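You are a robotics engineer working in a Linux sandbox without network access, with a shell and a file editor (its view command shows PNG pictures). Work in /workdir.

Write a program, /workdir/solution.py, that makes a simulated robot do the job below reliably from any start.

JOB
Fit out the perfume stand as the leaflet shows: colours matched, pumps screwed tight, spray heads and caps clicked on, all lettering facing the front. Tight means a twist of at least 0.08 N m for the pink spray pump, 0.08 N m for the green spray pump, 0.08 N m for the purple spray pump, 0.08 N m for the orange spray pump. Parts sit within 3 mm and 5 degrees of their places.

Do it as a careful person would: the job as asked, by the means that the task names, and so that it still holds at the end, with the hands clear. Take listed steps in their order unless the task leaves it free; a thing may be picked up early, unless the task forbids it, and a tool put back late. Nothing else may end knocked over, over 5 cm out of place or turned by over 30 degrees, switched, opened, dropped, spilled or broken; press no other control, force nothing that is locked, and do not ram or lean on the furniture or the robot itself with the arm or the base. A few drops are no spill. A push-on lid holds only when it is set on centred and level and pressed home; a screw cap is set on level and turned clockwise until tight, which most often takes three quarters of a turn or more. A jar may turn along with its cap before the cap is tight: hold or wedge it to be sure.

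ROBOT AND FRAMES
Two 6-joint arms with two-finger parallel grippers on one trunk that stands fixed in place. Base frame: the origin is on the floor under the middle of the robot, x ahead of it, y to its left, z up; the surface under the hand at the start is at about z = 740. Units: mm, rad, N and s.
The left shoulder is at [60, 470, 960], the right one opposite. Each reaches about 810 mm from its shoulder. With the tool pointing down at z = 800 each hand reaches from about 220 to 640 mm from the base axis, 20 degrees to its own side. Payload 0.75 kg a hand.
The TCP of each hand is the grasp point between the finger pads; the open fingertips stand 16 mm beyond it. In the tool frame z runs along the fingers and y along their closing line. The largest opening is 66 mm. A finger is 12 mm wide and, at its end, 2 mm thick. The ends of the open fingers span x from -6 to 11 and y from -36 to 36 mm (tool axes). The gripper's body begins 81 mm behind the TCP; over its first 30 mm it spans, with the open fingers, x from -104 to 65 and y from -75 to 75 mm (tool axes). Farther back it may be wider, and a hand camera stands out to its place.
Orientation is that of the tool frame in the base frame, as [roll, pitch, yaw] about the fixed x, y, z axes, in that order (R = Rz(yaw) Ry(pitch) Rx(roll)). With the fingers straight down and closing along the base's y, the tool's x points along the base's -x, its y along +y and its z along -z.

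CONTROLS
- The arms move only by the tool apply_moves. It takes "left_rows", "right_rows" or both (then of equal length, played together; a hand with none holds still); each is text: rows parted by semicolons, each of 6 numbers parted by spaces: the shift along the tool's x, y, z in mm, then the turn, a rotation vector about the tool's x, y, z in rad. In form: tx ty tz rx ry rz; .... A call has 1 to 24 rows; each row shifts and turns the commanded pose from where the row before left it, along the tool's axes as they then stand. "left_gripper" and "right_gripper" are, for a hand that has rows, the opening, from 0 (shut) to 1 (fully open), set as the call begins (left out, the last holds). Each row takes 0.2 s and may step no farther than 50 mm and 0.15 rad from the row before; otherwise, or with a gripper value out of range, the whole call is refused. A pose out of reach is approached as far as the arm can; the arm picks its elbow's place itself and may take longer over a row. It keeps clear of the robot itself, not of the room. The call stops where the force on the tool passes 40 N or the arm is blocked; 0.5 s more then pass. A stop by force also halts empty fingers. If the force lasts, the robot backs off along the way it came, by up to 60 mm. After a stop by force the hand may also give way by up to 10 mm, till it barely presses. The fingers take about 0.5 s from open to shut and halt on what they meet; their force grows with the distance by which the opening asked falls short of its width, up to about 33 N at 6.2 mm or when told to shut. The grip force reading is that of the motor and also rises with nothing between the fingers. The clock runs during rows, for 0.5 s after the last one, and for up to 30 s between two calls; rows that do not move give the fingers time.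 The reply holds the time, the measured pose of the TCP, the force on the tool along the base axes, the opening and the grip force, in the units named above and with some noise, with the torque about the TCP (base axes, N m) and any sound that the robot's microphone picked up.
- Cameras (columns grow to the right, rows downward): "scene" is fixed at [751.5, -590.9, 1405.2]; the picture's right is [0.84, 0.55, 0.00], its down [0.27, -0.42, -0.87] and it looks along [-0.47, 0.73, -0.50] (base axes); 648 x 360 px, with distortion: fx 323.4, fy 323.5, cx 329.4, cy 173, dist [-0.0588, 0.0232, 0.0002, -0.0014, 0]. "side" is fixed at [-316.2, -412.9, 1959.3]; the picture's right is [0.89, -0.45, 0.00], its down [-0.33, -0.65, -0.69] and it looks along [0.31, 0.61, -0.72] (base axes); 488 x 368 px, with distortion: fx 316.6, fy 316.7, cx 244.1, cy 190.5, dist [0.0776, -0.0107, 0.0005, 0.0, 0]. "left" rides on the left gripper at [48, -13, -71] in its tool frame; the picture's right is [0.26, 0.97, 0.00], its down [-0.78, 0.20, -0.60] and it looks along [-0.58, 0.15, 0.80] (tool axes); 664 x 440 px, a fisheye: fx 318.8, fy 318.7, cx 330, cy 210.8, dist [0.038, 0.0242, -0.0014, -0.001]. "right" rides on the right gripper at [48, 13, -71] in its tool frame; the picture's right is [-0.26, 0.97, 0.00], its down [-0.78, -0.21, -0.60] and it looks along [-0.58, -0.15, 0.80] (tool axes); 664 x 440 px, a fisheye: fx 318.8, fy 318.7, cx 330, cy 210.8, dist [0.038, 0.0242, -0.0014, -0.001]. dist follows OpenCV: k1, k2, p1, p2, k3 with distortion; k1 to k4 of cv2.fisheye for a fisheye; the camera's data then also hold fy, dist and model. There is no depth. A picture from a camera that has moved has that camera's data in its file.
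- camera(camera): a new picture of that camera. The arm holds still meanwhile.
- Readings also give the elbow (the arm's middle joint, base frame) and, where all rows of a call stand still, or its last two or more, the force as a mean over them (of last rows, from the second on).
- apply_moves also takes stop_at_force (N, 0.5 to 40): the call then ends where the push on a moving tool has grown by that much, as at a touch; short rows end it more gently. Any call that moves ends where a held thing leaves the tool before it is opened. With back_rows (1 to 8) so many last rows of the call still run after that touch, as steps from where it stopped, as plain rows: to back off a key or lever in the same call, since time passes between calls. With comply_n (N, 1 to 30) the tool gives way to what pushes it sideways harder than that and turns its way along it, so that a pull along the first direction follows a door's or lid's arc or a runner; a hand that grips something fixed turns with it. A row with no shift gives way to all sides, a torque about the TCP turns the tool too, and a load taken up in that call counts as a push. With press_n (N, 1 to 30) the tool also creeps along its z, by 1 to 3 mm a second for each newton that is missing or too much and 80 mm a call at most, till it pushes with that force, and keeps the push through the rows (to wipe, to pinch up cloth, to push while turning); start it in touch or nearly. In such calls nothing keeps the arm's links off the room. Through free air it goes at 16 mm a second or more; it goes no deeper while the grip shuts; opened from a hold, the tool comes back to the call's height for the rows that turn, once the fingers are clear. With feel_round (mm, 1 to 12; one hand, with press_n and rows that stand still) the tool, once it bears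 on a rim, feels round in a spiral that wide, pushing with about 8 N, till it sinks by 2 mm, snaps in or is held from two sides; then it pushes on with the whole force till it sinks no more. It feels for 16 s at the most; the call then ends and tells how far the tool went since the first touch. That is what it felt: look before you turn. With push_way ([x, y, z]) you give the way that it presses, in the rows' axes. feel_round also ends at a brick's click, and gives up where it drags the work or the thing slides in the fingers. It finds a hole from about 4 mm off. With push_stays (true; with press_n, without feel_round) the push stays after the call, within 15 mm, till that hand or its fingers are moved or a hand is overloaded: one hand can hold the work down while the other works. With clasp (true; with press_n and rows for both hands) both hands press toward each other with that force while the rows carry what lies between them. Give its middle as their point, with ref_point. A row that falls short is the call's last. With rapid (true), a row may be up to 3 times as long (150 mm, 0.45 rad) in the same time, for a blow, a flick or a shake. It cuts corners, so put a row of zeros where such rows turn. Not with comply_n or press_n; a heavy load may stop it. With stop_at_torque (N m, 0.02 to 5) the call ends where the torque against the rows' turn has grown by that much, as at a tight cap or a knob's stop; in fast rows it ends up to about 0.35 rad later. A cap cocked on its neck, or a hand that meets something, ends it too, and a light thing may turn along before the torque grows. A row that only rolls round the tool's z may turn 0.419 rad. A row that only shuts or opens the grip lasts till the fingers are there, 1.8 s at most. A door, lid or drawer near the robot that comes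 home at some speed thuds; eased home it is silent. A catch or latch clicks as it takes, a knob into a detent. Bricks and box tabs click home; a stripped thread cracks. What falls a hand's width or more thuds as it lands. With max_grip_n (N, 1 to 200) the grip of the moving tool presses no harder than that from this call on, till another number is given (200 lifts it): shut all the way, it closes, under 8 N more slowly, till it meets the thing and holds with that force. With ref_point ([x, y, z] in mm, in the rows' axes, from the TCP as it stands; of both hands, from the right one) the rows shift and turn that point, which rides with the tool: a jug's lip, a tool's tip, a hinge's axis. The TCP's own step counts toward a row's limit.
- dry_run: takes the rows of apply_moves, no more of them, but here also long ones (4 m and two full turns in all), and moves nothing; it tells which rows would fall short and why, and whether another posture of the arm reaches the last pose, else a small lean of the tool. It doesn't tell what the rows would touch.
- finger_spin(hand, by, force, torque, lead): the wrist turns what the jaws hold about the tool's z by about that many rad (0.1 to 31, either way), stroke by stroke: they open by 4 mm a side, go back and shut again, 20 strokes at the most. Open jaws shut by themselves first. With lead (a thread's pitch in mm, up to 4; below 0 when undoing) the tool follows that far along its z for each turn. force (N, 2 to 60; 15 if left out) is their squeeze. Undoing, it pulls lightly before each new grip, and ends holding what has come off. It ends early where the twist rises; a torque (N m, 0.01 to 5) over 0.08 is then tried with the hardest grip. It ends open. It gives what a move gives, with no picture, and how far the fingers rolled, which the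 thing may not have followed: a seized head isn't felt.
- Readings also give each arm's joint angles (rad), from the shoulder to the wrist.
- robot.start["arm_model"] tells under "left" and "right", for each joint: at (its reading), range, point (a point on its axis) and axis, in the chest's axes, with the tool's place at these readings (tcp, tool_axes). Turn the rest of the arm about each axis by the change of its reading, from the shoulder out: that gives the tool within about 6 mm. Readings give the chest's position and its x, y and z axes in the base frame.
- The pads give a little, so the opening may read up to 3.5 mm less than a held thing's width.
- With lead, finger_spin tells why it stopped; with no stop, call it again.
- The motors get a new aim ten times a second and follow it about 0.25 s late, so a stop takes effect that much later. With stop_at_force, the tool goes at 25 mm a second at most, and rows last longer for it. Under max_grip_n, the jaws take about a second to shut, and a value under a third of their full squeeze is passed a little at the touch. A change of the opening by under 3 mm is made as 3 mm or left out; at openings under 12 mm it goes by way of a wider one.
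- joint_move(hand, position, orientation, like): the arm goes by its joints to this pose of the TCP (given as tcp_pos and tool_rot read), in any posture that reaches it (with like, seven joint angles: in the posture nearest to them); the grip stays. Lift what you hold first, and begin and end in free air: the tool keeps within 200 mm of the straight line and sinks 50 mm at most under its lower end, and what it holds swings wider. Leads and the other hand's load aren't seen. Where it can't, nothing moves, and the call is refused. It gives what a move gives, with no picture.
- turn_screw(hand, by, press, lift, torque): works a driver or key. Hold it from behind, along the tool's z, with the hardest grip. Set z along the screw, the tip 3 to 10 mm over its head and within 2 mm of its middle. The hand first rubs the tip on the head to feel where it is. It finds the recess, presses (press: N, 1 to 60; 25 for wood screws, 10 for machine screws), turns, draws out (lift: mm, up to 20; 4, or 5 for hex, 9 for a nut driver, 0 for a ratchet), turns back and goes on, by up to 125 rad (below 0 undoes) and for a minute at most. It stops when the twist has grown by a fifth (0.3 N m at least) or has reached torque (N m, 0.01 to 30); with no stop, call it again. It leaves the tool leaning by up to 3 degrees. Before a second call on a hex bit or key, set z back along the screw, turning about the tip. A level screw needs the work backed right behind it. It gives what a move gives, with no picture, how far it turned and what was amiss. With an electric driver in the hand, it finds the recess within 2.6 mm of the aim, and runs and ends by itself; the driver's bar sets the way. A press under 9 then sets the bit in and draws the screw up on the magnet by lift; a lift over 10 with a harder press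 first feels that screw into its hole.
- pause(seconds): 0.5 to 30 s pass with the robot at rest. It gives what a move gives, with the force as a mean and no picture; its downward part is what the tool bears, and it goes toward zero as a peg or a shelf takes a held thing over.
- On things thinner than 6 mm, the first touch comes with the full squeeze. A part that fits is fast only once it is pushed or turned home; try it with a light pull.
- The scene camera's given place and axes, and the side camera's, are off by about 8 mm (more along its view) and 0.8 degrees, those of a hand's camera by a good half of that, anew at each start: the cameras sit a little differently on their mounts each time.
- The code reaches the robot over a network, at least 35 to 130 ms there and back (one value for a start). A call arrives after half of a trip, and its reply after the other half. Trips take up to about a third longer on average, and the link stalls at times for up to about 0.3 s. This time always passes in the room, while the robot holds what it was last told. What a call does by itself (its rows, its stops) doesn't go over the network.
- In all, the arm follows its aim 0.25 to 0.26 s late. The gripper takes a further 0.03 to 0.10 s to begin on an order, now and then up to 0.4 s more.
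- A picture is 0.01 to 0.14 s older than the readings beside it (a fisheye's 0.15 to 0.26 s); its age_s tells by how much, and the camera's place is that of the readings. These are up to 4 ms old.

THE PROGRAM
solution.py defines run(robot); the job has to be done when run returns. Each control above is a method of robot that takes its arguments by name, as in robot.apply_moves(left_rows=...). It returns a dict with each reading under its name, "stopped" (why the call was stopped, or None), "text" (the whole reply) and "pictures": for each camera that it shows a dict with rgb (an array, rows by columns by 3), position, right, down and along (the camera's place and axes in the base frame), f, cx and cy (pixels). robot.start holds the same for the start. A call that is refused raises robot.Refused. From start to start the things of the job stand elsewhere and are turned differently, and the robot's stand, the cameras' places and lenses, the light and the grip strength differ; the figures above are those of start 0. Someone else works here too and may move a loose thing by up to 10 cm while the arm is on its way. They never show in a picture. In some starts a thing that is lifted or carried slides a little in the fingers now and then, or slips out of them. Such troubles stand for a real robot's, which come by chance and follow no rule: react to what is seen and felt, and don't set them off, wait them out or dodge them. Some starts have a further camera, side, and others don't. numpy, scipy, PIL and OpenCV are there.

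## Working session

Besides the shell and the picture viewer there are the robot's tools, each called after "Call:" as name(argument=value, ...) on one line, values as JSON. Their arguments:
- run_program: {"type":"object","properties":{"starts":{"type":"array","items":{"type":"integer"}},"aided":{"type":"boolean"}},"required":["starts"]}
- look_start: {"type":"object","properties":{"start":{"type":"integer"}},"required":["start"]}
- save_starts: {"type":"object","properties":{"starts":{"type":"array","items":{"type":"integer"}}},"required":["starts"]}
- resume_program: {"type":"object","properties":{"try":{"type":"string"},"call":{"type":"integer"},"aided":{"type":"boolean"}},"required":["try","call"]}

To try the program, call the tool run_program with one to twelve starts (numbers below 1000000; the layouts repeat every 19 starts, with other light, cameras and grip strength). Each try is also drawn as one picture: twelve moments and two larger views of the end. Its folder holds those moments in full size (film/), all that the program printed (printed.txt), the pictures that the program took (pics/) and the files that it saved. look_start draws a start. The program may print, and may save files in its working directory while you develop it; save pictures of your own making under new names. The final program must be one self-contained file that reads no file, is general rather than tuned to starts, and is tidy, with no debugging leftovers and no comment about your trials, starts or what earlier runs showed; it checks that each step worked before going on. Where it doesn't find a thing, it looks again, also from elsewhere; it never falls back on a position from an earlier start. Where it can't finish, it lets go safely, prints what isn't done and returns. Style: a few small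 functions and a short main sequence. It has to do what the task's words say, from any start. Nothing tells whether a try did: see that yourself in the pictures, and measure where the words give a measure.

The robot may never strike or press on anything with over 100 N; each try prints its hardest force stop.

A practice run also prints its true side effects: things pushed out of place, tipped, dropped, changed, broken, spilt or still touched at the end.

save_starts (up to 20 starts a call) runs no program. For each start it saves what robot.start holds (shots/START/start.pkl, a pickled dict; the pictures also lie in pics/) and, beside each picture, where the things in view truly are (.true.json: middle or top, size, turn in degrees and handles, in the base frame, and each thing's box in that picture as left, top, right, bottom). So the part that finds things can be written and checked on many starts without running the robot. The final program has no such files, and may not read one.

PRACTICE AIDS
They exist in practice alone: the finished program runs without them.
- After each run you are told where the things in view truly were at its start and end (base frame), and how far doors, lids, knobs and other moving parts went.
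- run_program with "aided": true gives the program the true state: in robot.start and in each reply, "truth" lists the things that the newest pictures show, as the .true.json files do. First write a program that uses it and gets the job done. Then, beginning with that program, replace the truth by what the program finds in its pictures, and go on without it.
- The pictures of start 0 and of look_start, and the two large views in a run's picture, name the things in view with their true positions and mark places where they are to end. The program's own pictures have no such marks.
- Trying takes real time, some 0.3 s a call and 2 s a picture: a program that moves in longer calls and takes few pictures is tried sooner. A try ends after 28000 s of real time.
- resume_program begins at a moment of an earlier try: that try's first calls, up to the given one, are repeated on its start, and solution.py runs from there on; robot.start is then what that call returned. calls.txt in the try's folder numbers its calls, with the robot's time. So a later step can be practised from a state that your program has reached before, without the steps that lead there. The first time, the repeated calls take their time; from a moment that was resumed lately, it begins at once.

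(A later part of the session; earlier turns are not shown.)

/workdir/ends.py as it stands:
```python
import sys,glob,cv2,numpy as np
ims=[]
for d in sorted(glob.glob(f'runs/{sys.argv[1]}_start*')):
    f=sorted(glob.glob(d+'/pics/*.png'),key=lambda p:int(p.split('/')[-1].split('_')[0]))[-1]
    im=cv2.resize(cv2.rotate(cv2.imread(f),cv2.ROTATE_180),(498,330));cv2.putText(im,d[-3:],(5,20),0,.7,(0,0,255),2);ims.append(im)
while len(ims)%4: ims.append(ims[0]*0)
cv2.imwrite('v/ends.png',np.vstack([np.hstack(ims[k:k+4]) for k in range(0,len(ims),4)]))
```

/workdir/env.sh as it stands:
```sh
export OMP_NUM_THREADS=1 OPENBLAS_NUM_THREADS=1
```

View /workdir/v/s388.png

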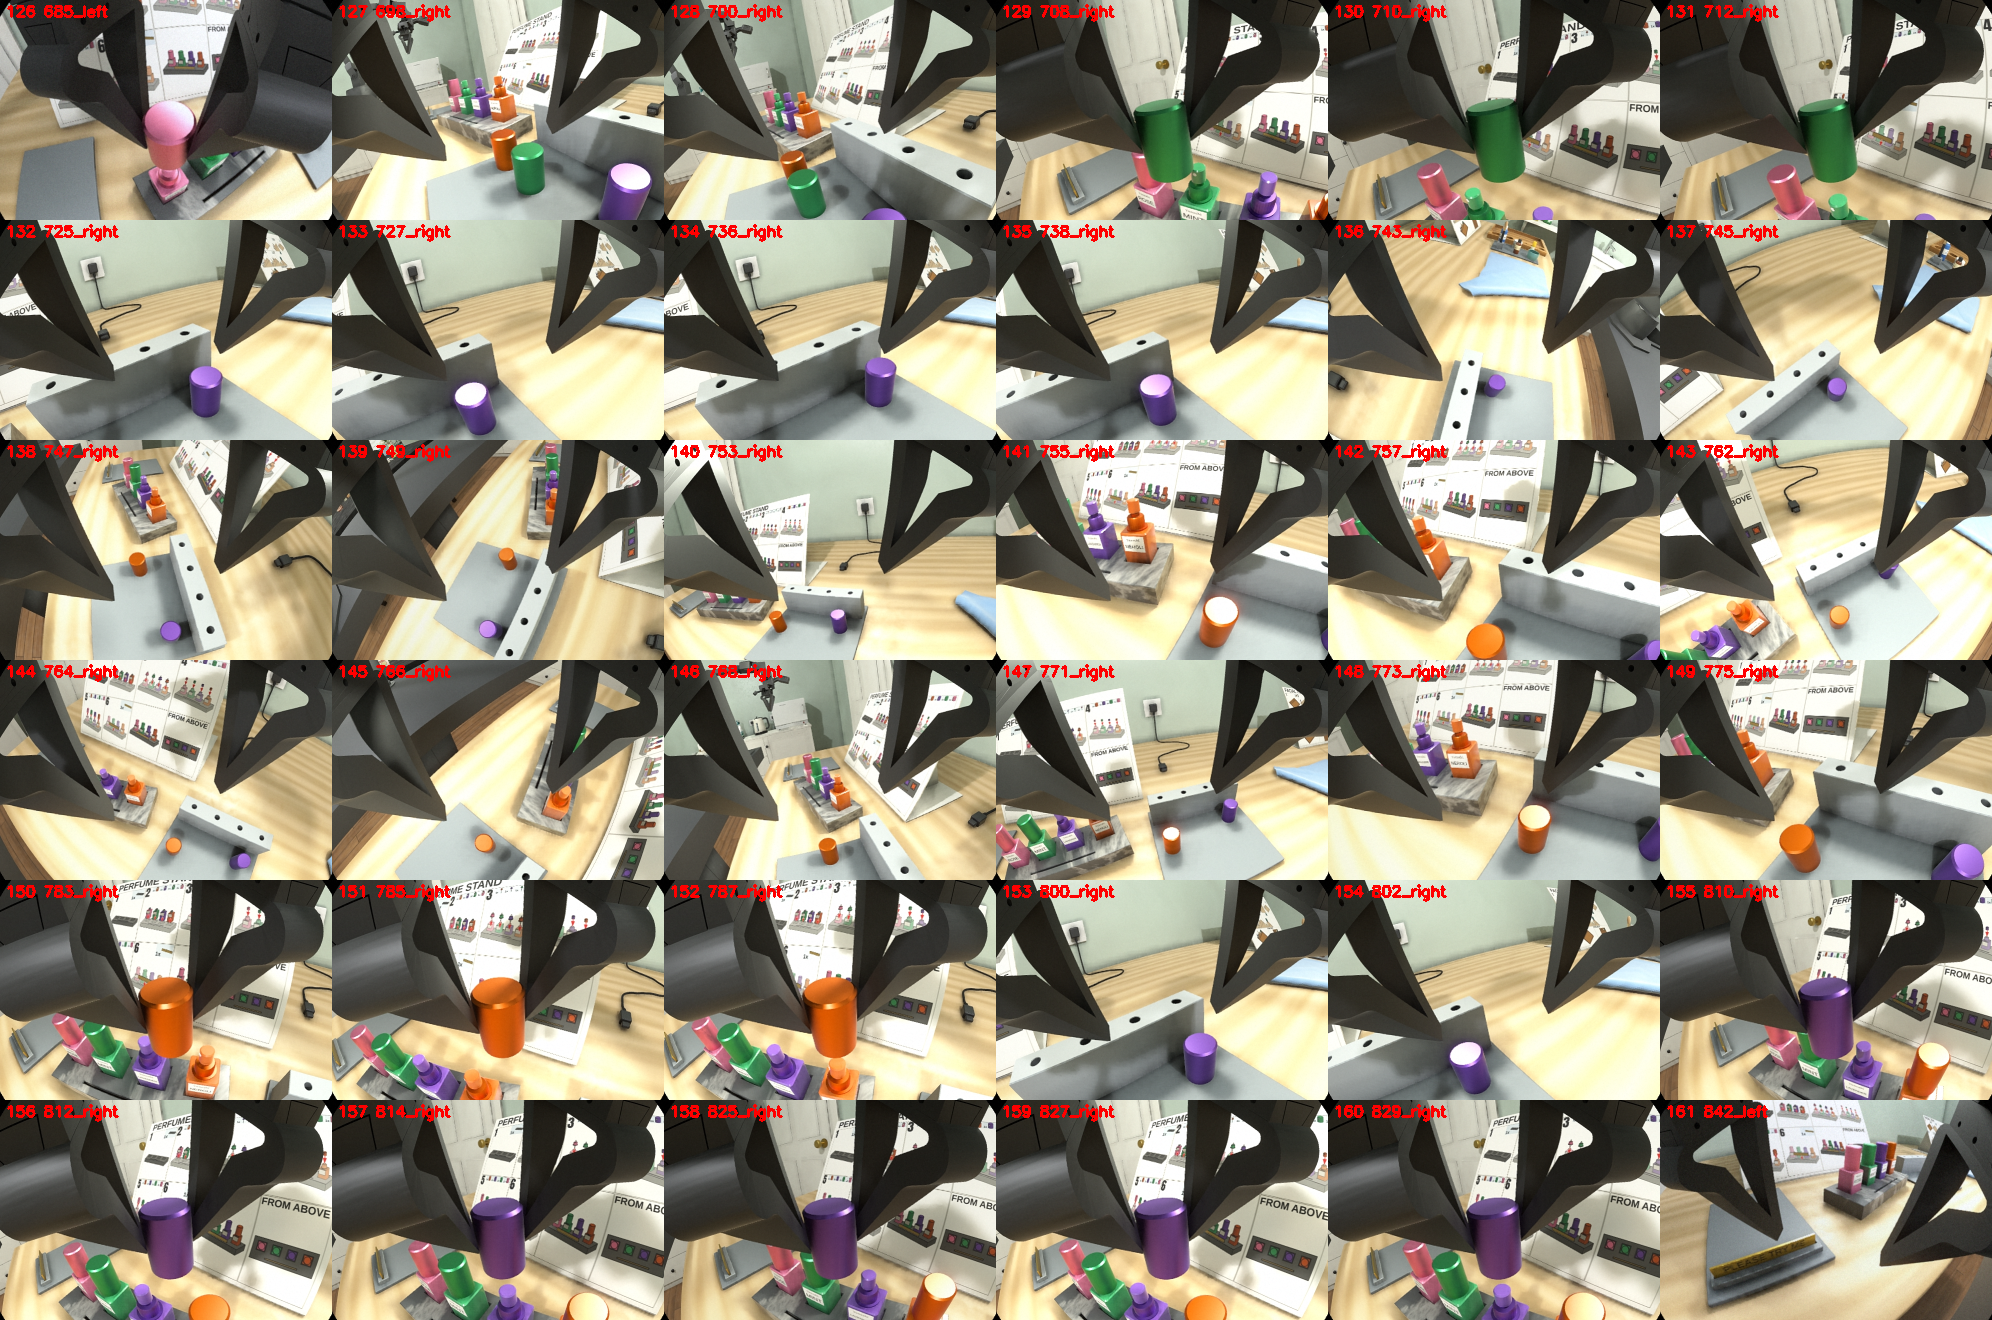

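View /workdir/v/s391.png

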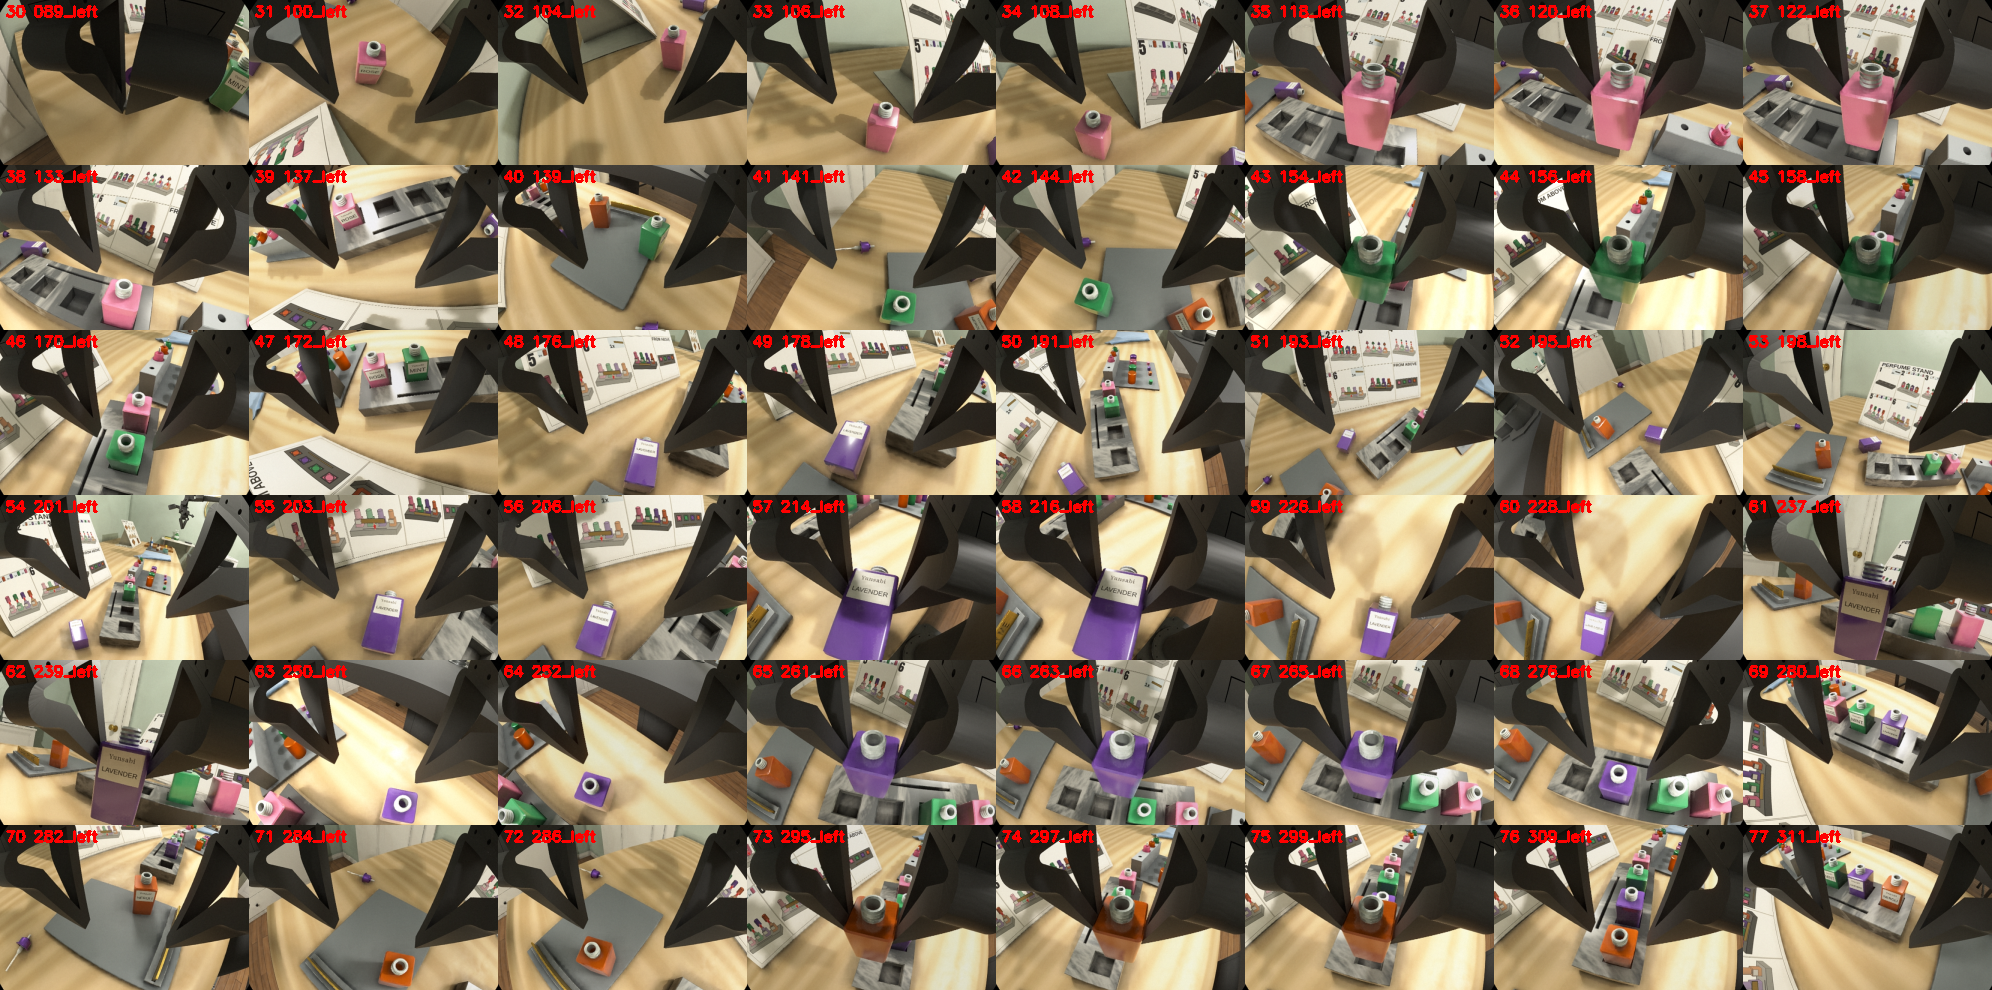

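Call:
run_program(starts=[392,393,394,395,396,397,398,412,413,414,416,417], aided=false)

```text
start 392: the program ran to its end; ended at 1109 s after 699 calls; force stops 0; side effects: none; picture: runs/040_start392/film.png
truly, at the start (base frame, mm): tester stand middle [408.0, -43.0, 755.0], turned -103.0 degrees; pink perfume bottle middle [659.0, 238.0, 775.0], turned 107.0 degrees; green perfume bottle middle [415.0, 231.0, 783.0], turned -149.0 degrees; purple perfume bottle middle [476.0, 246.0, 783.0], turned -127.0 degrees; orange perfume bottle middle [355.0, 204.0, 783.0], turned -59.0 degrees; name plate middle [303.0, 200.0, 760.0], turned -94.0 degrees; pink spray pump middle [490.0, -287.0, 791.0], turned -90.0 degrees; pink spray head middle [350.0, -377.0, 755.0], turned -90.0 degrees; pink perfume cap middle [415.0, -332.0, 767.0], turned -90.0 degrees; green spray pump middle [490.0, -377.0, 791.0], turned -90.0 degrees; green spray head middle [336.0, -228.0, 755.0], turned -66.0 degrees; green perfume cap middle [415.0, -287.0, 767.0], turned -90.0 degrees; purple spray pump middle [490.0, -243.0, 791.0], turned -90.0 degrees; purple spray head middle [338.0, -346.0, 755.0], turned -33.0 degrees; purple perfume cap middle [415.0, -377.0, 767.0], turned -90.0 degrees; orange spray pump middle [490.0, -332.0, 791.0], turned -90.0 degrees
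truly, at the end (base frame, mm): tester stand middle [408.0, -44.0, 755.0], turned -103.0 degrees; pink perfume bottle middle [438.0, 37.0, 785.0], turned -103.0 degrees; green perfume bottle middle [425.0, -19.0, 785.0], turned -103.0 degrees; purple perfume bottle middle [412.0, -74.0, 785.0], turned -104.0 degrees; orange perfume bottle middle [399.0, -129.0, 785.0], turned -104.0 degrees; name plate middle [379.0, -38.0, 772.0], turned -103.0 degrees; pink spray pump middle [438.0, 37.0, 798.0], turned 118.0 degrees; pink perfume cap middle [438.0, 37.0, 829.0], turned -128.0 degrees; green spray pump middle [425.0, -19.0, 798.0], turned 124.0 degrees; green perfume cap middle [425.0, -19.0, 829.0], turned -96.0 degrees; purple spray pump middle [412.0, -74.0, 798.0], turned 107.0 degrees; purple perfume cap middle [412.0, -74.0, 829.0], turned -61.0 degrees; orange spray pump middle [399.0, -129.0, 798.0], turned 122.0 degrees; orange perfume cap middle [399.0, -129.0, 829.0], turned -60.0 degrees; pump board middle [419.0, -310.0, 771.0], turned -90.0 degrees; blue towel middle [426.0, -786.0, 745.0], its own corners [[420.0, -841.0, 748.0], [291.0, -955.0, 743.0], [533.0, -957.0, 743.0], [579.0, -659.0, 743.0]], 72% lying open
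Not done: nothing

start 393: the program ran to its end; ended at 1278 s after 830 calls; force stops 0; side effects: none; picture: runs/040_start393/film.png
truly, at the start (base frame, mm): tester stand middle [413.0, 91.0, 755.0], turned -92.0 degrees; pink perfume bottle middle [536.0, 232.0, 775.0], turned 151.0 degrees; green perfume bottle middle [390.0, 397.0, 783.0], turned -67.0 degrees; purple perfume bottle middle [533.0, 342.0, 783.0], turned 92.0 degrees; orange perfume bottle middle [274.0, 400.0, 756.0], turned 80.0 degrees; name plate middle [349.0, 349.0, 760.0], turned -87.0 degrees; pink spray pump middle [490.0, -138.0, 791.0], turned -90.0 degrees; pink spray head middle [350.0, -228.0, 755.0], turned -90.0 degrees; pink perfume cap middle [415.0, -183.0, 767.0], turned -90.0 degrees; green spray pump middle [490.0, -228.0, 791.0], turned -90.0 degrees; green spray head middle [350.0, -93.0, 755.0], turned -90.0 degrees; green perfume cap middle [415.0, -138.0, 767.0], turned -90.0 degrees; purple spray pump middle [490.0, -93.0, 791.0], turned -90.0 degrees; purple spray head middle [350.0, -182.0, 755.0], turned -90.0 degrees; purple perfume cap middle [415.0, -228.0, 767.0], turned -90.0 degrees; orange spray pump middle [490.0, -183.0, 791.0], turned -90.0 degrees
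truly, at the end (base frame, mm): tester stand middle [413.0, 91.0, 755.0], turned -92.0 degrees; pink perfume bottle middle [427.0, 177.0, 785.0], turned -92.0 degrees; green perfume bottle middle [426.0, 120.0, 785.0], turned -92.0 degrees; purple perfume bottle middle [423.0, 62.0, 785.0], turned -92.0 degrees; orange perfume bottle middle [421.0, 6.0, 785.0], turned -94.0 degrees; name plate middle [384.0, 93.0, 772.0], turned -92.0 degrees; pink perfume cap middle [427.0, 177.0, 829.0], turned 38.0 degrees; green spray pump middle [426.0, 120.0, 798.0], turned 73.0 degrees; green perfume cap middle [426.0, 120.0, 829.0], turned -142.0 degrees; purple spray pump middle [423.0, 62.0, 798.0], turned 87.0 degrees; purple perfume cap middle [423.0, 62.0, 829.0], turned -119.0 degrees; orange perfume cap middle [421.0, 6.0, 829.0], turned -84.0 degrees; blue towel middle [426.0, -636.0, 745.0], its own corners [[420.0, -691.0, 748.0], [291.0, -805.0, 743.0], [533.0, -807.0, 743.0], [579.0, -509.0, 743.0]], 72% lying open; bottle board middle [434.0, 354.0, 748.0], turned -87.0 degrees
the pink cap is not where it was
Not done: nothing

start 394: the program ran to its end; ended at 1336 s after 821 calls; force stops 0; side effects: none; picture: runs/040_start394/film.png
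truly, at the start (base frame, mm): tester stand middle [456.0, -10.0, 755.0], turned -79.0 degrees; pink perfume bottle middle [578.0, 122.0, 775.0], turned 130.0 degrees; green perfume bottle middle [451.0, 381.0, 756.0], turned 22.0 degrees; purple perfume bottle middle [668.0, 286.0, 775.0], turned 108.0 degrees; orange perfume bottle middle [423.0, 223.0, 783.0], turned -164.0 degrees; name plate middle [385.0, 240.0, 760.0], turned -90.0 degrees; pink spray pump middle [540.0, -237.0, 791.0], turned -90.0 degrees; pink spray head middle [400.0, -327.0, 755.0], turned -90.0 degrees; pink perfume cap middle [465.0, -282.0, 767.0], turned -90.0 degrees; green spray pump middle [540.0, -327.0, 791.0], turned -90.0 degrees; green spray head middle [400.0, -192.0, 755.0], turned -90.0 degrees; green perfume cap middle [465.0, -237.0, 767.0], turned -90.0 degrees; purple spray pump middle [540.0, -192.0, 791.0], turned -90.0 degrees; purple spray head middle [400.0, -282.0, 755.0], turned -90.0 degrees; purple perfume cap middle [465.0, -327.0, 767.0], turned -90.0 degrees; orange spray pump middle [540.0, -282.0, 791.0], turned -90.0 degrees
truly, at the end (base frame, mm): tester stand middle [457.0, -11.0, 755.0], turned -79.0 degrees; pink perfume bottle middle [450.0, 75.0, 785.0], turned -79.0 degrees; green perfume bottle middle [461.0, 18.0, 785.0], turned -78.0 degrees; purple perfume bottle middle [473.0, -37.0, 785.0], turned -80.0 degrees; orange perfume bottle middle [484.0, -93.0, 785.0], turned -79.0 degrees; name plate middle [428.0, -17.0, 772.0], turned -79.0 degrees; pink spray pump middle [450.0, 75.0, 798.0], turned 159.0 degrees; pink perfume cap middle [450.0, 75.0, 829.0], turned -122.0 degrees; green spray pump middle [461.0, 18.0, 798.0], turned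 132.0 degrees; green perfume cap middle [461.0, 18.0, 829.0], turned -110.0 degrees; purple spray pump middle [473.0, -37.0, 798.0], turned 102.0 degrees; purple perfume cap middle [473.0, -37.0, 829.0], turned -65.0 degrees; orange spray pump middle [484.0, -93.0, 798.0], turned 117.0 degrees; orange perfume cap middle [484.0, -93.0, 829.0], turned -175.0 degrees; blue towel middle [476.0, -736.0, 745.0], its own corners [[471.0, -791.0, 748.0], [341.0, -905.0, 743.0], [583.0, -907.0, 743.0], [629.0, -608.0, 743.0]], 72% lying open; pump board middle [471.0, -257.0, 771.0], turned -91.0 degrees
Not done: nothing

start 395: the program ran to its end; ended at 1365 s after 863 calls; force stops 0; side effects: none; picture: runs/040_start395/film.png
truly, at the start (base frame, mm): tester stand middle [512.0, 140.0, 755.0], turned -105.0 degrees; pink perfume bottle middle [572.0, 391.0, 783.0], turned 131.0 degrees; green perfume bottle middle [436.0, 464.0, 783.0], turned -70.0 degrees; purple perfume bottle middle [637.0, 382.0, 756.0], turned -100.0 degrees; orange perfume bottle middle [465.0, 341.0, 783.0], turned 143.0 degrees; name plate middle [395.0, 396.0, 760.0], turned -83.0 degrees; pink spray pump middle [540.0, -88.0, 791.0], turned -90.0 degrees; pink spray head middle [381.0, -197.0, 755.0], turned -116.0 degrees; pink perfume cap middle [465.0, -133.0, 767.0], turned -90.0 degrees; green spray pump middle [540.0, -178.0, 791.0], turned -90.0 degrees; green spray head middle [400.0, -43.0, 755.0], turned -90.0 degrees; green perfume cap middle [465.0, -88.0, 767.0], turned -90.0 degrees; purple spray pump middle [540.0, -43.0, 791.0], turned -90.0 degrees; purple spray head middle [400.0, -133.0, 755.0], turned -90.0 degrees; purple perfume cap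 middle [465.0, -178.0, 767.0], turned -90.0 degrees; orange spray pump middle [540.0, -133.0, 791.0], turned -90.0 degrees
truly, at the end (base frame, mm): tester stand middle [512.0, 140.0, 755.0], turned -105.0 degrees; pink perfume bottle middle [544.0, 220.0, 785.0], turned -106.0 degrees; green perfume bottle middle [530.0, 165.0, 785.0], turned -105.0 degrees; purple perfume bottle middle [515.0, 109.0, 785.0], turned -105.0 degrees; orange perfume bottle middle [500.0, 54.0, 785.0], turned -105.0 degrees; name plate middle [484.0, 148.0, 772.0], turned -105.0 degrees; pink spray pump middle [544.0, 220.0, 798.0], turned 74.0 degrees; pink perfume cap middle [544.0, 220.0, 829.0], turned -66.0 degrees; green spray pump middle [530.0, 165.0, 798.0], turned 153.0 degrees; green perfume cap middle [530.0, 165.0, 829.0], turned -30.0 degrees; purple spray pump middle [515.0, 109.0, 798.0], turned 60.0 degrees; purple perfume cap middle [515.0, 109.0, 829.0], turned -10.0 degrees; orange spray pump middle [500.0, 54.0, 798.0], turned 131.0 degrees; orange perfume cap middle [500.0, 54.0, 829.0], turned -119.0 degrees; bottle board middle [476.0, 407.0, 748.0], turned -83.0 degrees; blue towel middle [476.0, -586.0, 745.0], its own corners [[470.0, -641.0, 748.0], [341.0, -755.0, 743.0], [583.0, -757.0, 743.0], [629.0, -459.0, 743.0]], 72% lying open
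things are not as they seemed
Not done: nothing

start 396: the program ran to its end; ended at 1125 s after 712 calls; force stops 0; side effects: none; picture: runs/040_start396/film.png
truly, at the start (base frame, mm): tester stand middle [308.0, -8.0, 755.0], turned -116.0 degrees; pink perfume bottle middle [464.0, 306.0, 775.0], turned 167.0 degrees; green perfume bottle middle [303.0, 296.0, 783.0], turned -20.0 degrees; purple perfume bottle middle [374.0, 259.0, 783.0], turned 74.0 degrees; orange perfume bottle middle [305.0, 205.0, 783.0], turned -97.0 degrees; name plate middle [235.0, 240.0, 760.0], turned -90.0 degrees; pink spray pump middle [390.0, -237.0, 791.0], turned -90.0 degrees; pink spray head middle [250.0, -328.0, 755.0], turned -90.0 degrees; pink perfume cap middle [315.0, -283.0, 767.0], turned -90.0 degrees; green spray pump middle [390.0, -328.0, 791.0], turned -90.0 degrees; green spray head middle [250.0, -193.0, 755.0], turned -90.0 degrees; green perfume cap middle [315.0, -238.0, 767.0], turned -90.0 degrees; purple spray pump middle [390.0, -193.0, 791.0], turned -90.0 degrees; purple spray head middle [250.0, -283.0, 755.0], turned -90.0 degrees; purple perfume cap middle [316.0, -344.0, 761.0], turned 166.0 degrees; orange spray pump middle [390.0, -283.0, 791.0], turned -90.0 degrees
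truly, at the end (base frame, mm): tester stand middle [308.0, -8.0, 755.0], turned -116.0 degrees; pink perfume bottle middle [354.0, 64.0, 785.0], turned -117.0 degrees; green perfume bottle middle [330.0, 13.0, 785.0], turned -117.0 degrees; purple perfume bottle middle [305.0, -38.0, 785.0], turned -116.0 degrees; orange perfume bottle middle [281.0, -90.0, 785.0], turned -117.0 degrees; name plate middle [282.0, 5.0, 772.0], turned -116.0 degrees; pink spray pump middle [354.0, 64.0, 798.0], turned 127.0 degrees; pink perfume cap middle [354.0, 64.0, 829.0], turned -114.0 degrees; green perfume cap middle [330.0, 13.0, 829.0], turned -82.0 degrees; purple spray pump middle [305.0, -38.0, 798.0], turned 112.0 degrees; purple perfume cap middle [305.0, -38.0, 829.0], turned 140.0 degrees; orange spray pump middle [281.0, -90.0, 798.0], turned 124.0 degrees; orange perfume cap middle [281.0, -90.0, 829.0], turned -78.0 degrees; pump board middle [319.0, -261.0, 771.0], turned -90.0 degrees; blue towel middle [326.0, -736.0, 745.0], its own corners [[320.0, -791.0, 748.0], [191.0, -905.0, 743.0], [433.0, -907.0, 743.0], [479.0, -609.0, 743.0]], 72% lying open; bottle board middle [320.0, 240.0, 748.0], turned -90.0 degrees
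the orange head is not where it was
Not done: nothing

start 397: the program ran to its end; ended at 1143 s after 761 calls; force stops 0; side effects: none; picture: runs/040_start397/film.png
truly, at the start (base frame, mm): tester stand middle [318.0, 84.0, 755.0], turned -101.0 degrees; pink perfume bottle middle [493.0, 362.0, 775.0], turned -12.0 degrees; green perfume bottle middle [298.0, 381.0, 783.0], turned -101.0 degrees; purple perfume bottle middle [462.0, 231.0, 756.0], turned -135.0 degrees; orange perfume bottle middle [302.0, 311.0, 783.0], turned -94.0 degrees; name plate middle [230.0, 342.0, 760.0], turned -87.0 degrees; pink spray pump middle [390.0, -138.0, 791.0], turned -90.0 degrees; pink spray head middle [250.0, -228.0, 755.0], turned -90.0 degrees; pink perfume cap middle [315.0, -183.0, 767.0], turned -90.0 degrees; green spray pump middle [390.0, -228.0, 791.0], turned -90.0 degrees; green spray head middle [250.0, -93.0, 755.0], turned -90.0 degrees; green perfume cap middle [315.0, -138.0, 767.0], turned -90.0 degrees; purple spray pump middle [390.0, -93.0, 791.0], turned -90.0 degrees; purple spray head middle [250.0, -183.0, 755.0], turned -90.0 degrees; purple perfume cap middle [302.0, -246.0, 761.0], turned -165.0 degrees; orange spray pump middle [390.0, -183.0, 791.0], turned -90.0 degrees
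truly, at the end (base frame, mm): tester stand middle [318.0, 84.0, 755.0], turned -101.0 degrees; pink perfume bottle middle [345.0, 166.0, 785.0], turned -101.0 degrees; green perfume bottle middle [334.0, 110.0, 785.0], turned -101.0 degrees; purple perfume bottle middle [322.0, 53.0, 785.0], turned -101.0 degrees; orange perfume bottle middle [312.0, -3.0, 785.0], turned -101.0 degrees; name plate middle [289.0, 90.0, 772.0], turned -101.0 degrees; pink spray pump middle [345.0, 166.0, 798.0], turned 137.0 degrees; pink perfume cap middle [345.0, 166.0, 829.0], turned -116.0 degrees; green spray pump middle [334.0, 110.0, 798.0], turned 156.0 degrees; green perfume cap middle [334.0, 110.0, 829.0], turned -133.0 degrees; purple spray pump middle [322.0, 53.0, 798.0], turned 108.0 degrees; purple perfume cap middle [322.0, 53.0, 829.0], turned -167.0 degrees; orange spray pump middle [312.0, -3.0, 798.0], turned 108.0 degrees; orange perfume cap middle [312.0, -3.0, 829.0], turned -83.0 degrees; blue towel middle [326.0, -636.0, 745.0], its own corners [[320.0, -691.0, 748.0], [191.0, -805.0, 743.0], [433.0, -807.0, 743.0], [479.0, -509.0, 743.0]], 72% lying open; bottle board middle [314.0, 347.0, 748.0], turned -87.0 degrees
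Not done: nothing

start 398: the program ran to its end; ended at 1221 s after 813 calls; force stops 0; side effects: none; picture: runs/040_start398/film.png
truly, at the start (base frame, mm): tester stand middle [344.0, -81.0, 755.0], turned 159.0 degrees; pink perfume bottle middle [472.0, 82.0, 775.0], turned 165.0 degrees; green perfume bottle middle [327.0, 84.0, 756.0], turned 82.0 degrees; purple perfume bottle middle [510.0, 283.0, 756.0], turned -69.0 degrees; orange perfume bottle middle [336.0, 240.0, 783.0], turned 128.0 degrees; name plate middle [263.0, 215.0, 760.0], turned -95.0 degrees; pink spray pump middle [432.0, -278.0, 791.0], turned -89.0 degrees; pink spray head middle [294.0, -371.0, 755.0], turned -89.0 degrees; pink perfume cap middle [358.0, -325.0, 767.0], turned -89.0 degrees; green spray pump middle [434.0, -368.0, 791.0], turned -89.0 degrees; green spray head middle [283.0, -228.0, 755.0], turned -137.0 degrees; green perfume cap middle [357.0, -280.0, 767.0], turned -89.0 degrees; purple spray pump middle [432.0, -233.0, 791.0], turned -89.0 degrees; purple spray head middle [293.0, -326.0, 755.0], turned -89.0 degrees; purple perfume cap middle [359.0, -370.0, 767.0], turned -89.0 degrees; orange spray pump middle [433.0, -323.0, 791.0], turned -89.0 degrees
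truly, at the end (base frame, mm): tester stand middle [344.0, -81.0, 755.0], turned 159.0 degrees; pink perfume bottle middle [420.0, -121.0, 785.0], turned 159.0 degrees; green perfume bottle middle [367.0, -101.0, 785.0], turned 159.0 degrees; purple perfume bottle middle [314.0, -80.0, 785.0], turned 159.0 degrees; orange perfume bottle middle [261.0, -60.0, 785.0], turned 158.0 degrees; name plate middle [354.0, -53.0, 772.0], turned 159.0 degrees; pink spray pump middle [420.0, -121.0, 798.0], turned 112.0 degrees; pink perfume cap middle [420.0, -121.0, 829.0], turned -104.0 degrees; green spray pump middle [367.0, -101.0, 798.0], turned 129.0 degrees; green perfume cap middle [367.0, -101.0, 829.0], turned -55.0 degrees; purple spray pump middle [314.0, -80.0, 798.0], turned 138.0 degrees; purple perfume cap middle [314.0, -80.0, 829.0], turned -53.0 degrees; orange spray pump middle [261.0, -60.0, 798.0], turned 130.0 degrees; orange perfume cap middle [261.0, -60.0, 829.0], turned 21.0 degrees; pump board middle [361.0, -303.0, 771.0], turned -89.0 degrees; bottle board middle [346.0, 210.0, 748.0], turned -95.0 degrees
things are not as they seemed
Not done: nothing

start 412: the program ran to its end; ended at 1234 s after 747 calls; force stops 0; side effects: none; picture: runs/040_start412/film.png
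truly, at the start (base frame, mm): tester stand middle [413.0, 91.0, 755.0], turned -92.0 degrees; pink perfume bottle middle [536.0, 232.0, 775.0], turned 151.0 degrees; green perfume bottle middle [390.0, 397.0, 783.0], turned -67.0 degrees; purple perfume bottle middle [533.0, 342.0, 783.0], turned 92.0 degrees; orange perfume bottle middle [274.0, 400.0, 756.0], turned 80.0 degrees; name plate middle [349.0, 349.0, 760.0], turned -87.0 degrees; pink spray pump middle [490.0, -138.0, 791.0], turned -90.0 degrees; pink spray head middle [350.0, -228.0, 755.0], turned -90.0 degrees; pink perfume cap middle [415.0, -183.0, 767.0], turned -90.0 degrees; green spray pump middle [490.0, -228.0, 791.0], turned -90.0 degrees; green spray head middle [350.0, -93.0, 755.0], turned -90.0 degrees; green perfume cap middle [415.0, -138.0, 767.0], turned -90.0 degrees; purple spray pump middle [490.0, -93.0, 791.0], turned -90.0 degrees; purple spray head middle [350.0, -182.0, 755.0], turned -90.0 degrees; purple perfume cap middle [415.0, -228.0, 767.0], turned -90.0 degrees; orange spray pump middle [490.0, -183.0, 791.0], turned -90.0 degrees
truly, at the end (base frame, mm): tester stand middle [413.0, 91.0, 755.0], turned -92.0 degrees; pink perfume bottle middle [427.0, 177.0, 785.0], turned -93.0 degrees; green perfume bottle middle [425.0, 120.0, 785.0], turned -92.0 degrees; purple perfume bottle middle [423.0, 62.0, 785.0], turned -92.0 degrees; orange perfume bottle middle [420.0, 5.0, 785.0], turned -92.0 degrees; name plate middle [384.0, 93.0, 772.0], turned -93.0 degrees; pink spray pump middle [427.0, 177.0, 798.0], turned 160.0 degrees; pink perfume cap middle [427.0, 177.0, 829.0], turned -22.0 degrees; green spray pump middle [425.0, 120.0, 798.0], turned 73.0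 degrees; green perfume cap middle [425.0, 120.0, 829.0], turned -135.0 degrees; purple spray pump middle [423.0, 62.0, 798.0], turned 89.0 degrees; purple perfume cap middle [423.0, 62.0, 829.0], turned -123.0 degrees; orange spray pump middle [420.0, 5.0, 798.0], turned 109.0 degrees; orange perfume cap middle [420.0, 5.0, 829.0], turned -84.0 degrees; blue towel middle [426.0, -636.0, 745.0], its own corners [[420.0, -691.0, 748.0], [291.0, -805.0, 743.0], [533.0, -807.0, 743.0], [579.0, -509.0, 743.0]], 72% lying open; bottle board middle [433.0, 353.0, 748.0], turned -87.0 degrees
Not done: nothing

start 413: the program ran to its end; ended at 1264 s after 833 calls; force stops 0; side effects: none; picture: runs/040_start413/film.png
truly, at the start (base frame, mm): tester stand middle [456.0, -11.0, 755.0], turned -79.0 degrees; pink perfume bottle middle [578.0, 122.0, 775.0], turned 130.0 degrees; green perfume bottle middle [451.0, 381.0, 756.0], turned 22.0 degrees; purple perfume bottle middle [668.0, 286.0, 775.0], turned 108.0 degrees; orange perfume bottle middle [423.0, 223.0, 783.0], turned -164.0 degrees; name plate middle [385.0, 240.0, 760.0], turned -90.0 degrees; pink spray pump middle [540.0, -237.0, 791.0], turned -90.0 degrees; pink spray head middle [400.0, -327.0, 755.0], turned -90.0 degrees; pink perfume cap middle [465.0, -282.0, 767.0], turned -90.0 degrees; green spray pump middle [540.0, -327.0, 791.0], turned -90.0 degrees; green spray head middle [400.0, -192.0, 755.0], turned -90.0 degrees; green perfume cap middle [465.0, -237.0, 767.0], turned -90.0 degrees; purple spray pump middle [540.0, -192.0, 791.0], turned -90.0 degrees; purple spray head middle [400.0, -282.0, 755.0], turned -90.0 degrees; purple perfume cap middle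 [465.0, -327.0, 767.0], turned -90.0 degrees; orange spray pump middle [540.0, -282.0, 791.0], turned -90.0 degrees
truly, at the end (base frame, mm): tester stand middle [456.0, -11.0, 755.0], turned -79.0 degrees; pink perfume bottle middle [450.0, 75.0, 785.0], turned -78.0 degrees; green perfume bottle middle [461.0, 19.0, 785.0], turned -79.0 degrees; purple perfume bottle middle [472.0, -37.0, 785.0], turned -79.0 degrees; orange perfume bottle middle [484.0, -93.0, 785.0], turned -79.0 degrees; name plate middle [428.0, -17.0, 772.0], turned -79.0 degrees; pink spray pump middle [450.0, 75.0, 798.0], turned 164.0 degrees; pink perfume cap middle [450.0, 75.0, 829.0], turned -104.0 degrees; green spray pump middle [461.0, 19.0, 798.0], turned 133.0 degrees; green perfume cap middle [461.0, 19.0, 829.0], turned -28.0 degrees; purple spray pump middle [472.0, -37.0, 798.0], turned 84.0 degrees; purple perfume cap middle [472.0, -37.0, 829.0], turned -68.0 degrees; orange spray pump middle [484.0, -93.0, 798.0], turned 115.0 degrees; orange perfume cap middle [484.0, -93.0, 829.0], turned -173.0 degrees; blue towel middle [476.0, -736.0, 745.0], its own corners [[470.0, -791.0, 748.0], [341.0, -905.0, 743.0], [583.0, -907.0, 743.0], [629.0, -609.0, 743.0]], 72% lying open; pump board middle [469.0, -261.0, 771.0], turned -90.0 degrees
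Not done: nothing

start 414: the program ran to its end; ended at 1384 s after 823 calls; force stops 0; side effects: none; picture: runs/040_start414/film.png
truly, at the start (base frame, mm): tester stand middle [512.0, 140.0, 755.0], turned -105.0 degrees; pink perfume bottle middle [572.0, 391.0, 783.0], turned 131.0 degrees; green perfume bottle middle [436.0, 464.0, 783.0], turned -70.0 degrees; purple perfume bottle middle [637.0, 382.0, 756.0], turned -100.0 degrees; orange perfume bottle middle [465.0, 341.0, 783.0], turned 143.0 degrees; name plate middle [395.0, 396.0, 760.0], turned -83.0 degrees; pink spray pump middle [540.0, -88.0, 791.0], turned -90.0 degrees; pink spray head middle [381.0, -197.0, 755.0], turned -116.0 degrees; pink perfume cap middle [465.0, -133.0, 767.0], turned -90.0 degrees; green spray pump middle [540.0, -178.0, 791.0], turned -90.0 degrees; green spray head middle [400.0, -43.0, 755.0], turned -90.0 degrees; green perfume cap middle [465.0, -88.0, 767.0], turned -90.0 degrees; purple spray pump middle [540.0, -43.0, 791.0], turned -90.0 degrees; purple spray head middle [400.0, -133.0, 755.0], turned -90.0 degrees; purple perfume cap middle [465.0, -178.0, 767.0], turned -90.0 degrees; orange spray pump middle [540.0, -133.0, 791.0], turned -90.0 degrees
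truly, at the end (base frame, mm): tester stand middle [512.0, 140.0, 755.0], turned -105.0 degrees; pink perfume bottle middle [544.0, 220.0, 785.0], turned -106.0 degrees; green perfume bottle middle [530.0, 164.0, 785.0], turned -105.0 degrees; purple perfume bottle middle [515.0, 110.0, 785.0], turned -105.0 degrees; orange perfume bottle middle [500.0, 55.0, 785.0], turned -105.0 degrees; name plate middle [484.0, 147.0, 772.0], turned -105.0 degrees; pink spray pump middle [544.0, 220.0, 798.0], turned -177.0 degrees; pink spray head middle [544.0, 220.0, 835.0], turned -61.0 degrees; pink perfume cap middle [544.0, 220.0, 829.0], turned -57.0 degrees; green spray pump middle [530.0, 164.0, 798.0], turned 75.0 degrees; green spray head middle [530.0, 164.0, 835.0], turned -63.0 degrees; green perfume cap middle [530.0, 164.0, 829.0], turned -29.0 degrees; purple spray pump middle [515.0, 110.0, 798.0], turned 56.0 degrees; purple spray head middle [515.0, 110.0, 835.0], turned -134.0 degrees; purple perfume cap middle [515.0, 110.0, 829.0], turned -32.0 degrees; orange spray pump middle [500.0, 55.0, 798.0], turned 131.0 degrees
things are not as they seemed
Not done: nothing

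start 416: the program ran to its end; ended at 1103 s after 669 calls; force stops 0; side effects: none; picture: runs/040_start416/film.png
truly, at the start (base frame, mm): tester stand middle [318.0, 84.0, 755.0], turned -101.0 degrees; pink perfume bottle middle [493.0, 362.0, 775.0], turned -12.0 degrees; green perfume bottle middle [298.0, 381.0, 783.0], turned -101.0 degrees; purple perfume bottle middle [462.0, 231.0, 756.0], turned -135.0 degrees; orange perfume bottle middle [302.0, 311.0, 783.0], turned -94.0 degrees; name plate middle [230.0, 342.0, 760.0], turned -87.0 degrees; pink spray pump middle [390.0, -138.0, 791.0], turned -90.0 degrees; pink spray head middle [250.0, -228.0, 755.0], turned -90.0 degrees; pink perfume cap middle [315.0, -183.0, 767.0], turned -90.0 degrees; green spray pump middle [390.0, -228.0, 791.0], turned -90.0 degrees; green spray head middle [250.0, -93.0, 755.0], turned -90.0 degrees; green perfume cap middle [315.0, -138.0, 767.0], turned -90.0 degrees; purple spray pump middle [390.0, -93.0, 791.0], turned -90.0 degrees; purple spray head middle [250.0, -183.0, 755.0], turned -90.0 degrees; purple perfume cap middle [302.0, -246.0, 761.0], turned -165.0 degrees; orange spray pump middle [390.0, -183.0, 791.0], turned -90.0 degrees
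truly, at the end (base frame, mm): tester stand middle [318.0, 84.0, 755.0], turned -101.0 degrees; pink perfume bottle middle [345.0, 165.0, 785.0], turned -101.0 degrees; green perfume bottle middle [334.0, 109.0, 785.0], turned -101.0 degrees; purple perfume bottle middle [322.0, 53.0, 785.0], turned -101.0 degrees; orange perfume bottle middle [313.0, -2.0, 785.0], turned -101.0 degrees; name plate middle [289.0, 90.0, 772.0], turned -101.0 degrees; pink spray pump middle [345.0, 165.0, 798.0], turned 67.0 degrees; pink perfume cap middle [345.0, 165.0, 829.0], turned -124.0 degrees; green spray pump middle [334.0, 109.0, 798.0], turned 80.0 degrees; green perfume cap middle [334.0, 109.0, 829.0], turned -132.0 degrees; purple spray pump middle [322.0, 53.0, 798.0], turned 106.0 degrees; purple perfume cap middle [322.0, 53.0, 829.0], turned -164.0 degrees; orange spray pump middle [313.0, -2.0, 798.0], turned 108.0 degrees; orange perfume cap middle [313.0, -2.0, 829.0], turned -82.0 degrees; blue towel middle [326.0, -636.0, 745.0], its own corners [[320.0, -691.0, 748.0], [191.0, -805.0, 743.0], [433.0, -807.0, 743.0], [479.0, -509.0, 743.0]], 72% lying open; bottle board middle [315.0, 347.0, 748.0], turned -87.0 degrees
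Not done: nothing

start 417: the program ran to its end; ended at 1268 s after 809 calls; force stops 1, the hardest at 40 N; side effects: none; picture: runs/040_start417/film.png
truly, at the start (base frame, mm): tester stand middle [344.0, -81.0, 755.0], turned 159.0 degrees; pink perfume bottle middle [472.0, 82.0, 775.0], turned 165.0 degrees; green perfume bottle middle [327.0, 84.0, 756.0], turned 82.0 degrees; purple perfume bottle middle [510.0, 283.0, 756.0], turned -69.0 degrees; orange perfume bottle middle [336.0, 240.0, 783.0], turned 128.0 degrees; name plate middle [263.0, 215.0, 760.0], turned -95.0 degrees; pink spray pump middle [432.0, -278.0, 791.0], turned -89.0 degrees; pink spray head middle [294.0, -371.0, 755.0], turned -89.0 degrees; pink perfume cap middle [358.0, -325.0, 767.0], turned -89.0 degrees; green spray pump middle [434.0, -368.0, 791.0], turned -89.0 degrees; green spray head middle [283.0, -228.0, 755.0], turned -137.0 degrees; green perfume cap middle [357.0, -280.0, 767.0], turned -89.0 degrees; purple spray pump middle [432.0, -233.0, 791.0], turned -89.0 degrees; purple spray head middle [293.0, -326.0, 755.0], turned -89.0 degrees; purple perfume cap middle [359.0, -370.0, 767.0], turned -89.0 degrees; orange spray pump middle [433.0, -323.0, 791.0], turned -89.0 degrees
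truly, at the end (base frame, mm): tester stand middle [345.0, -81.0, 755.0], turned 159.0 degrees; pink perfume bottle middle [421.0, -122.0, 785.0], turned 159.0 degrees; green perfume bottle middle [368.0, -102.0, 785.0], turned 160.0 degrees; purple perfume bottle middle [315.0, -81.0, 785.0], turned 159.0 degrees; orange perfume bottle middle [261.0, -61.0, 785.0], turned 158.0 degrees; name plate middle [355.0, -55.0, 772.0], turned 159.0 degrees; pink spray pump middle [421.0, -122.0, 798.0], turned 113.0 degrees; pink spray head middle [421.0, -122.0, 835.0], turned -68.0 degrees; pink perfume cap middle [421.0, -122.0, 829.0], turned -92.0 degrees; green spray pump middle [368.0, -102.0, 798.0], turned 131.0 degrees; green spray head middle [368.0, -102.0, 835.0], turned -131.0 degrees; green perfume cap middle [368.0, -102.0, 829.0], turned -62.0 degrees; purple spray pump middle [315.0, -81.0, 798.0], turned 119.0 degrees; purple spray head middle [315.0, -81.0, 835.0], turned -64.0 degrees; purple perfume cap middle [315.0, -81.0, 829.0], turned -56.0 degrees; orange spray pump middle [261.0, -61.0, 798.0], turned 125.0 degrees
the orange bottle does not go into its seat
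Not done: nothing
```

```bash
cd /workdir && . ./env.sh && timeout 100 python ends.py 040 && cmp solution.py runs/040_start417/solution.py && cmp solution.py runs/039_start380/solution.py && echo same && python - <<'E'
import glob,cv2,numpy as np
rows=[]
for s in (414,417):
    fs=sorted(glob.glob(f'runs/040_start{s}/pics/*.png'),key=lambda p:int(p.split('/')[-1].split('_')[0]))[-6:]
    ims=[]
    for f in fs:
        im=cv2.resize(cv2.rotate(cv2.imread(f),cv2.ROTATE_180),(332,220),interpolation=cv2.INTER_AREA);cv2.putText(im,f'{s} '+f.split('/')[-1][:-4],(5,16),0,.5,(0,0,255),2);ims.append(im)
    rows.append(np.hstack(ims))
cv2.imwrite('v/last6.png',np.vstack(rows))
E
```

```text
same
```

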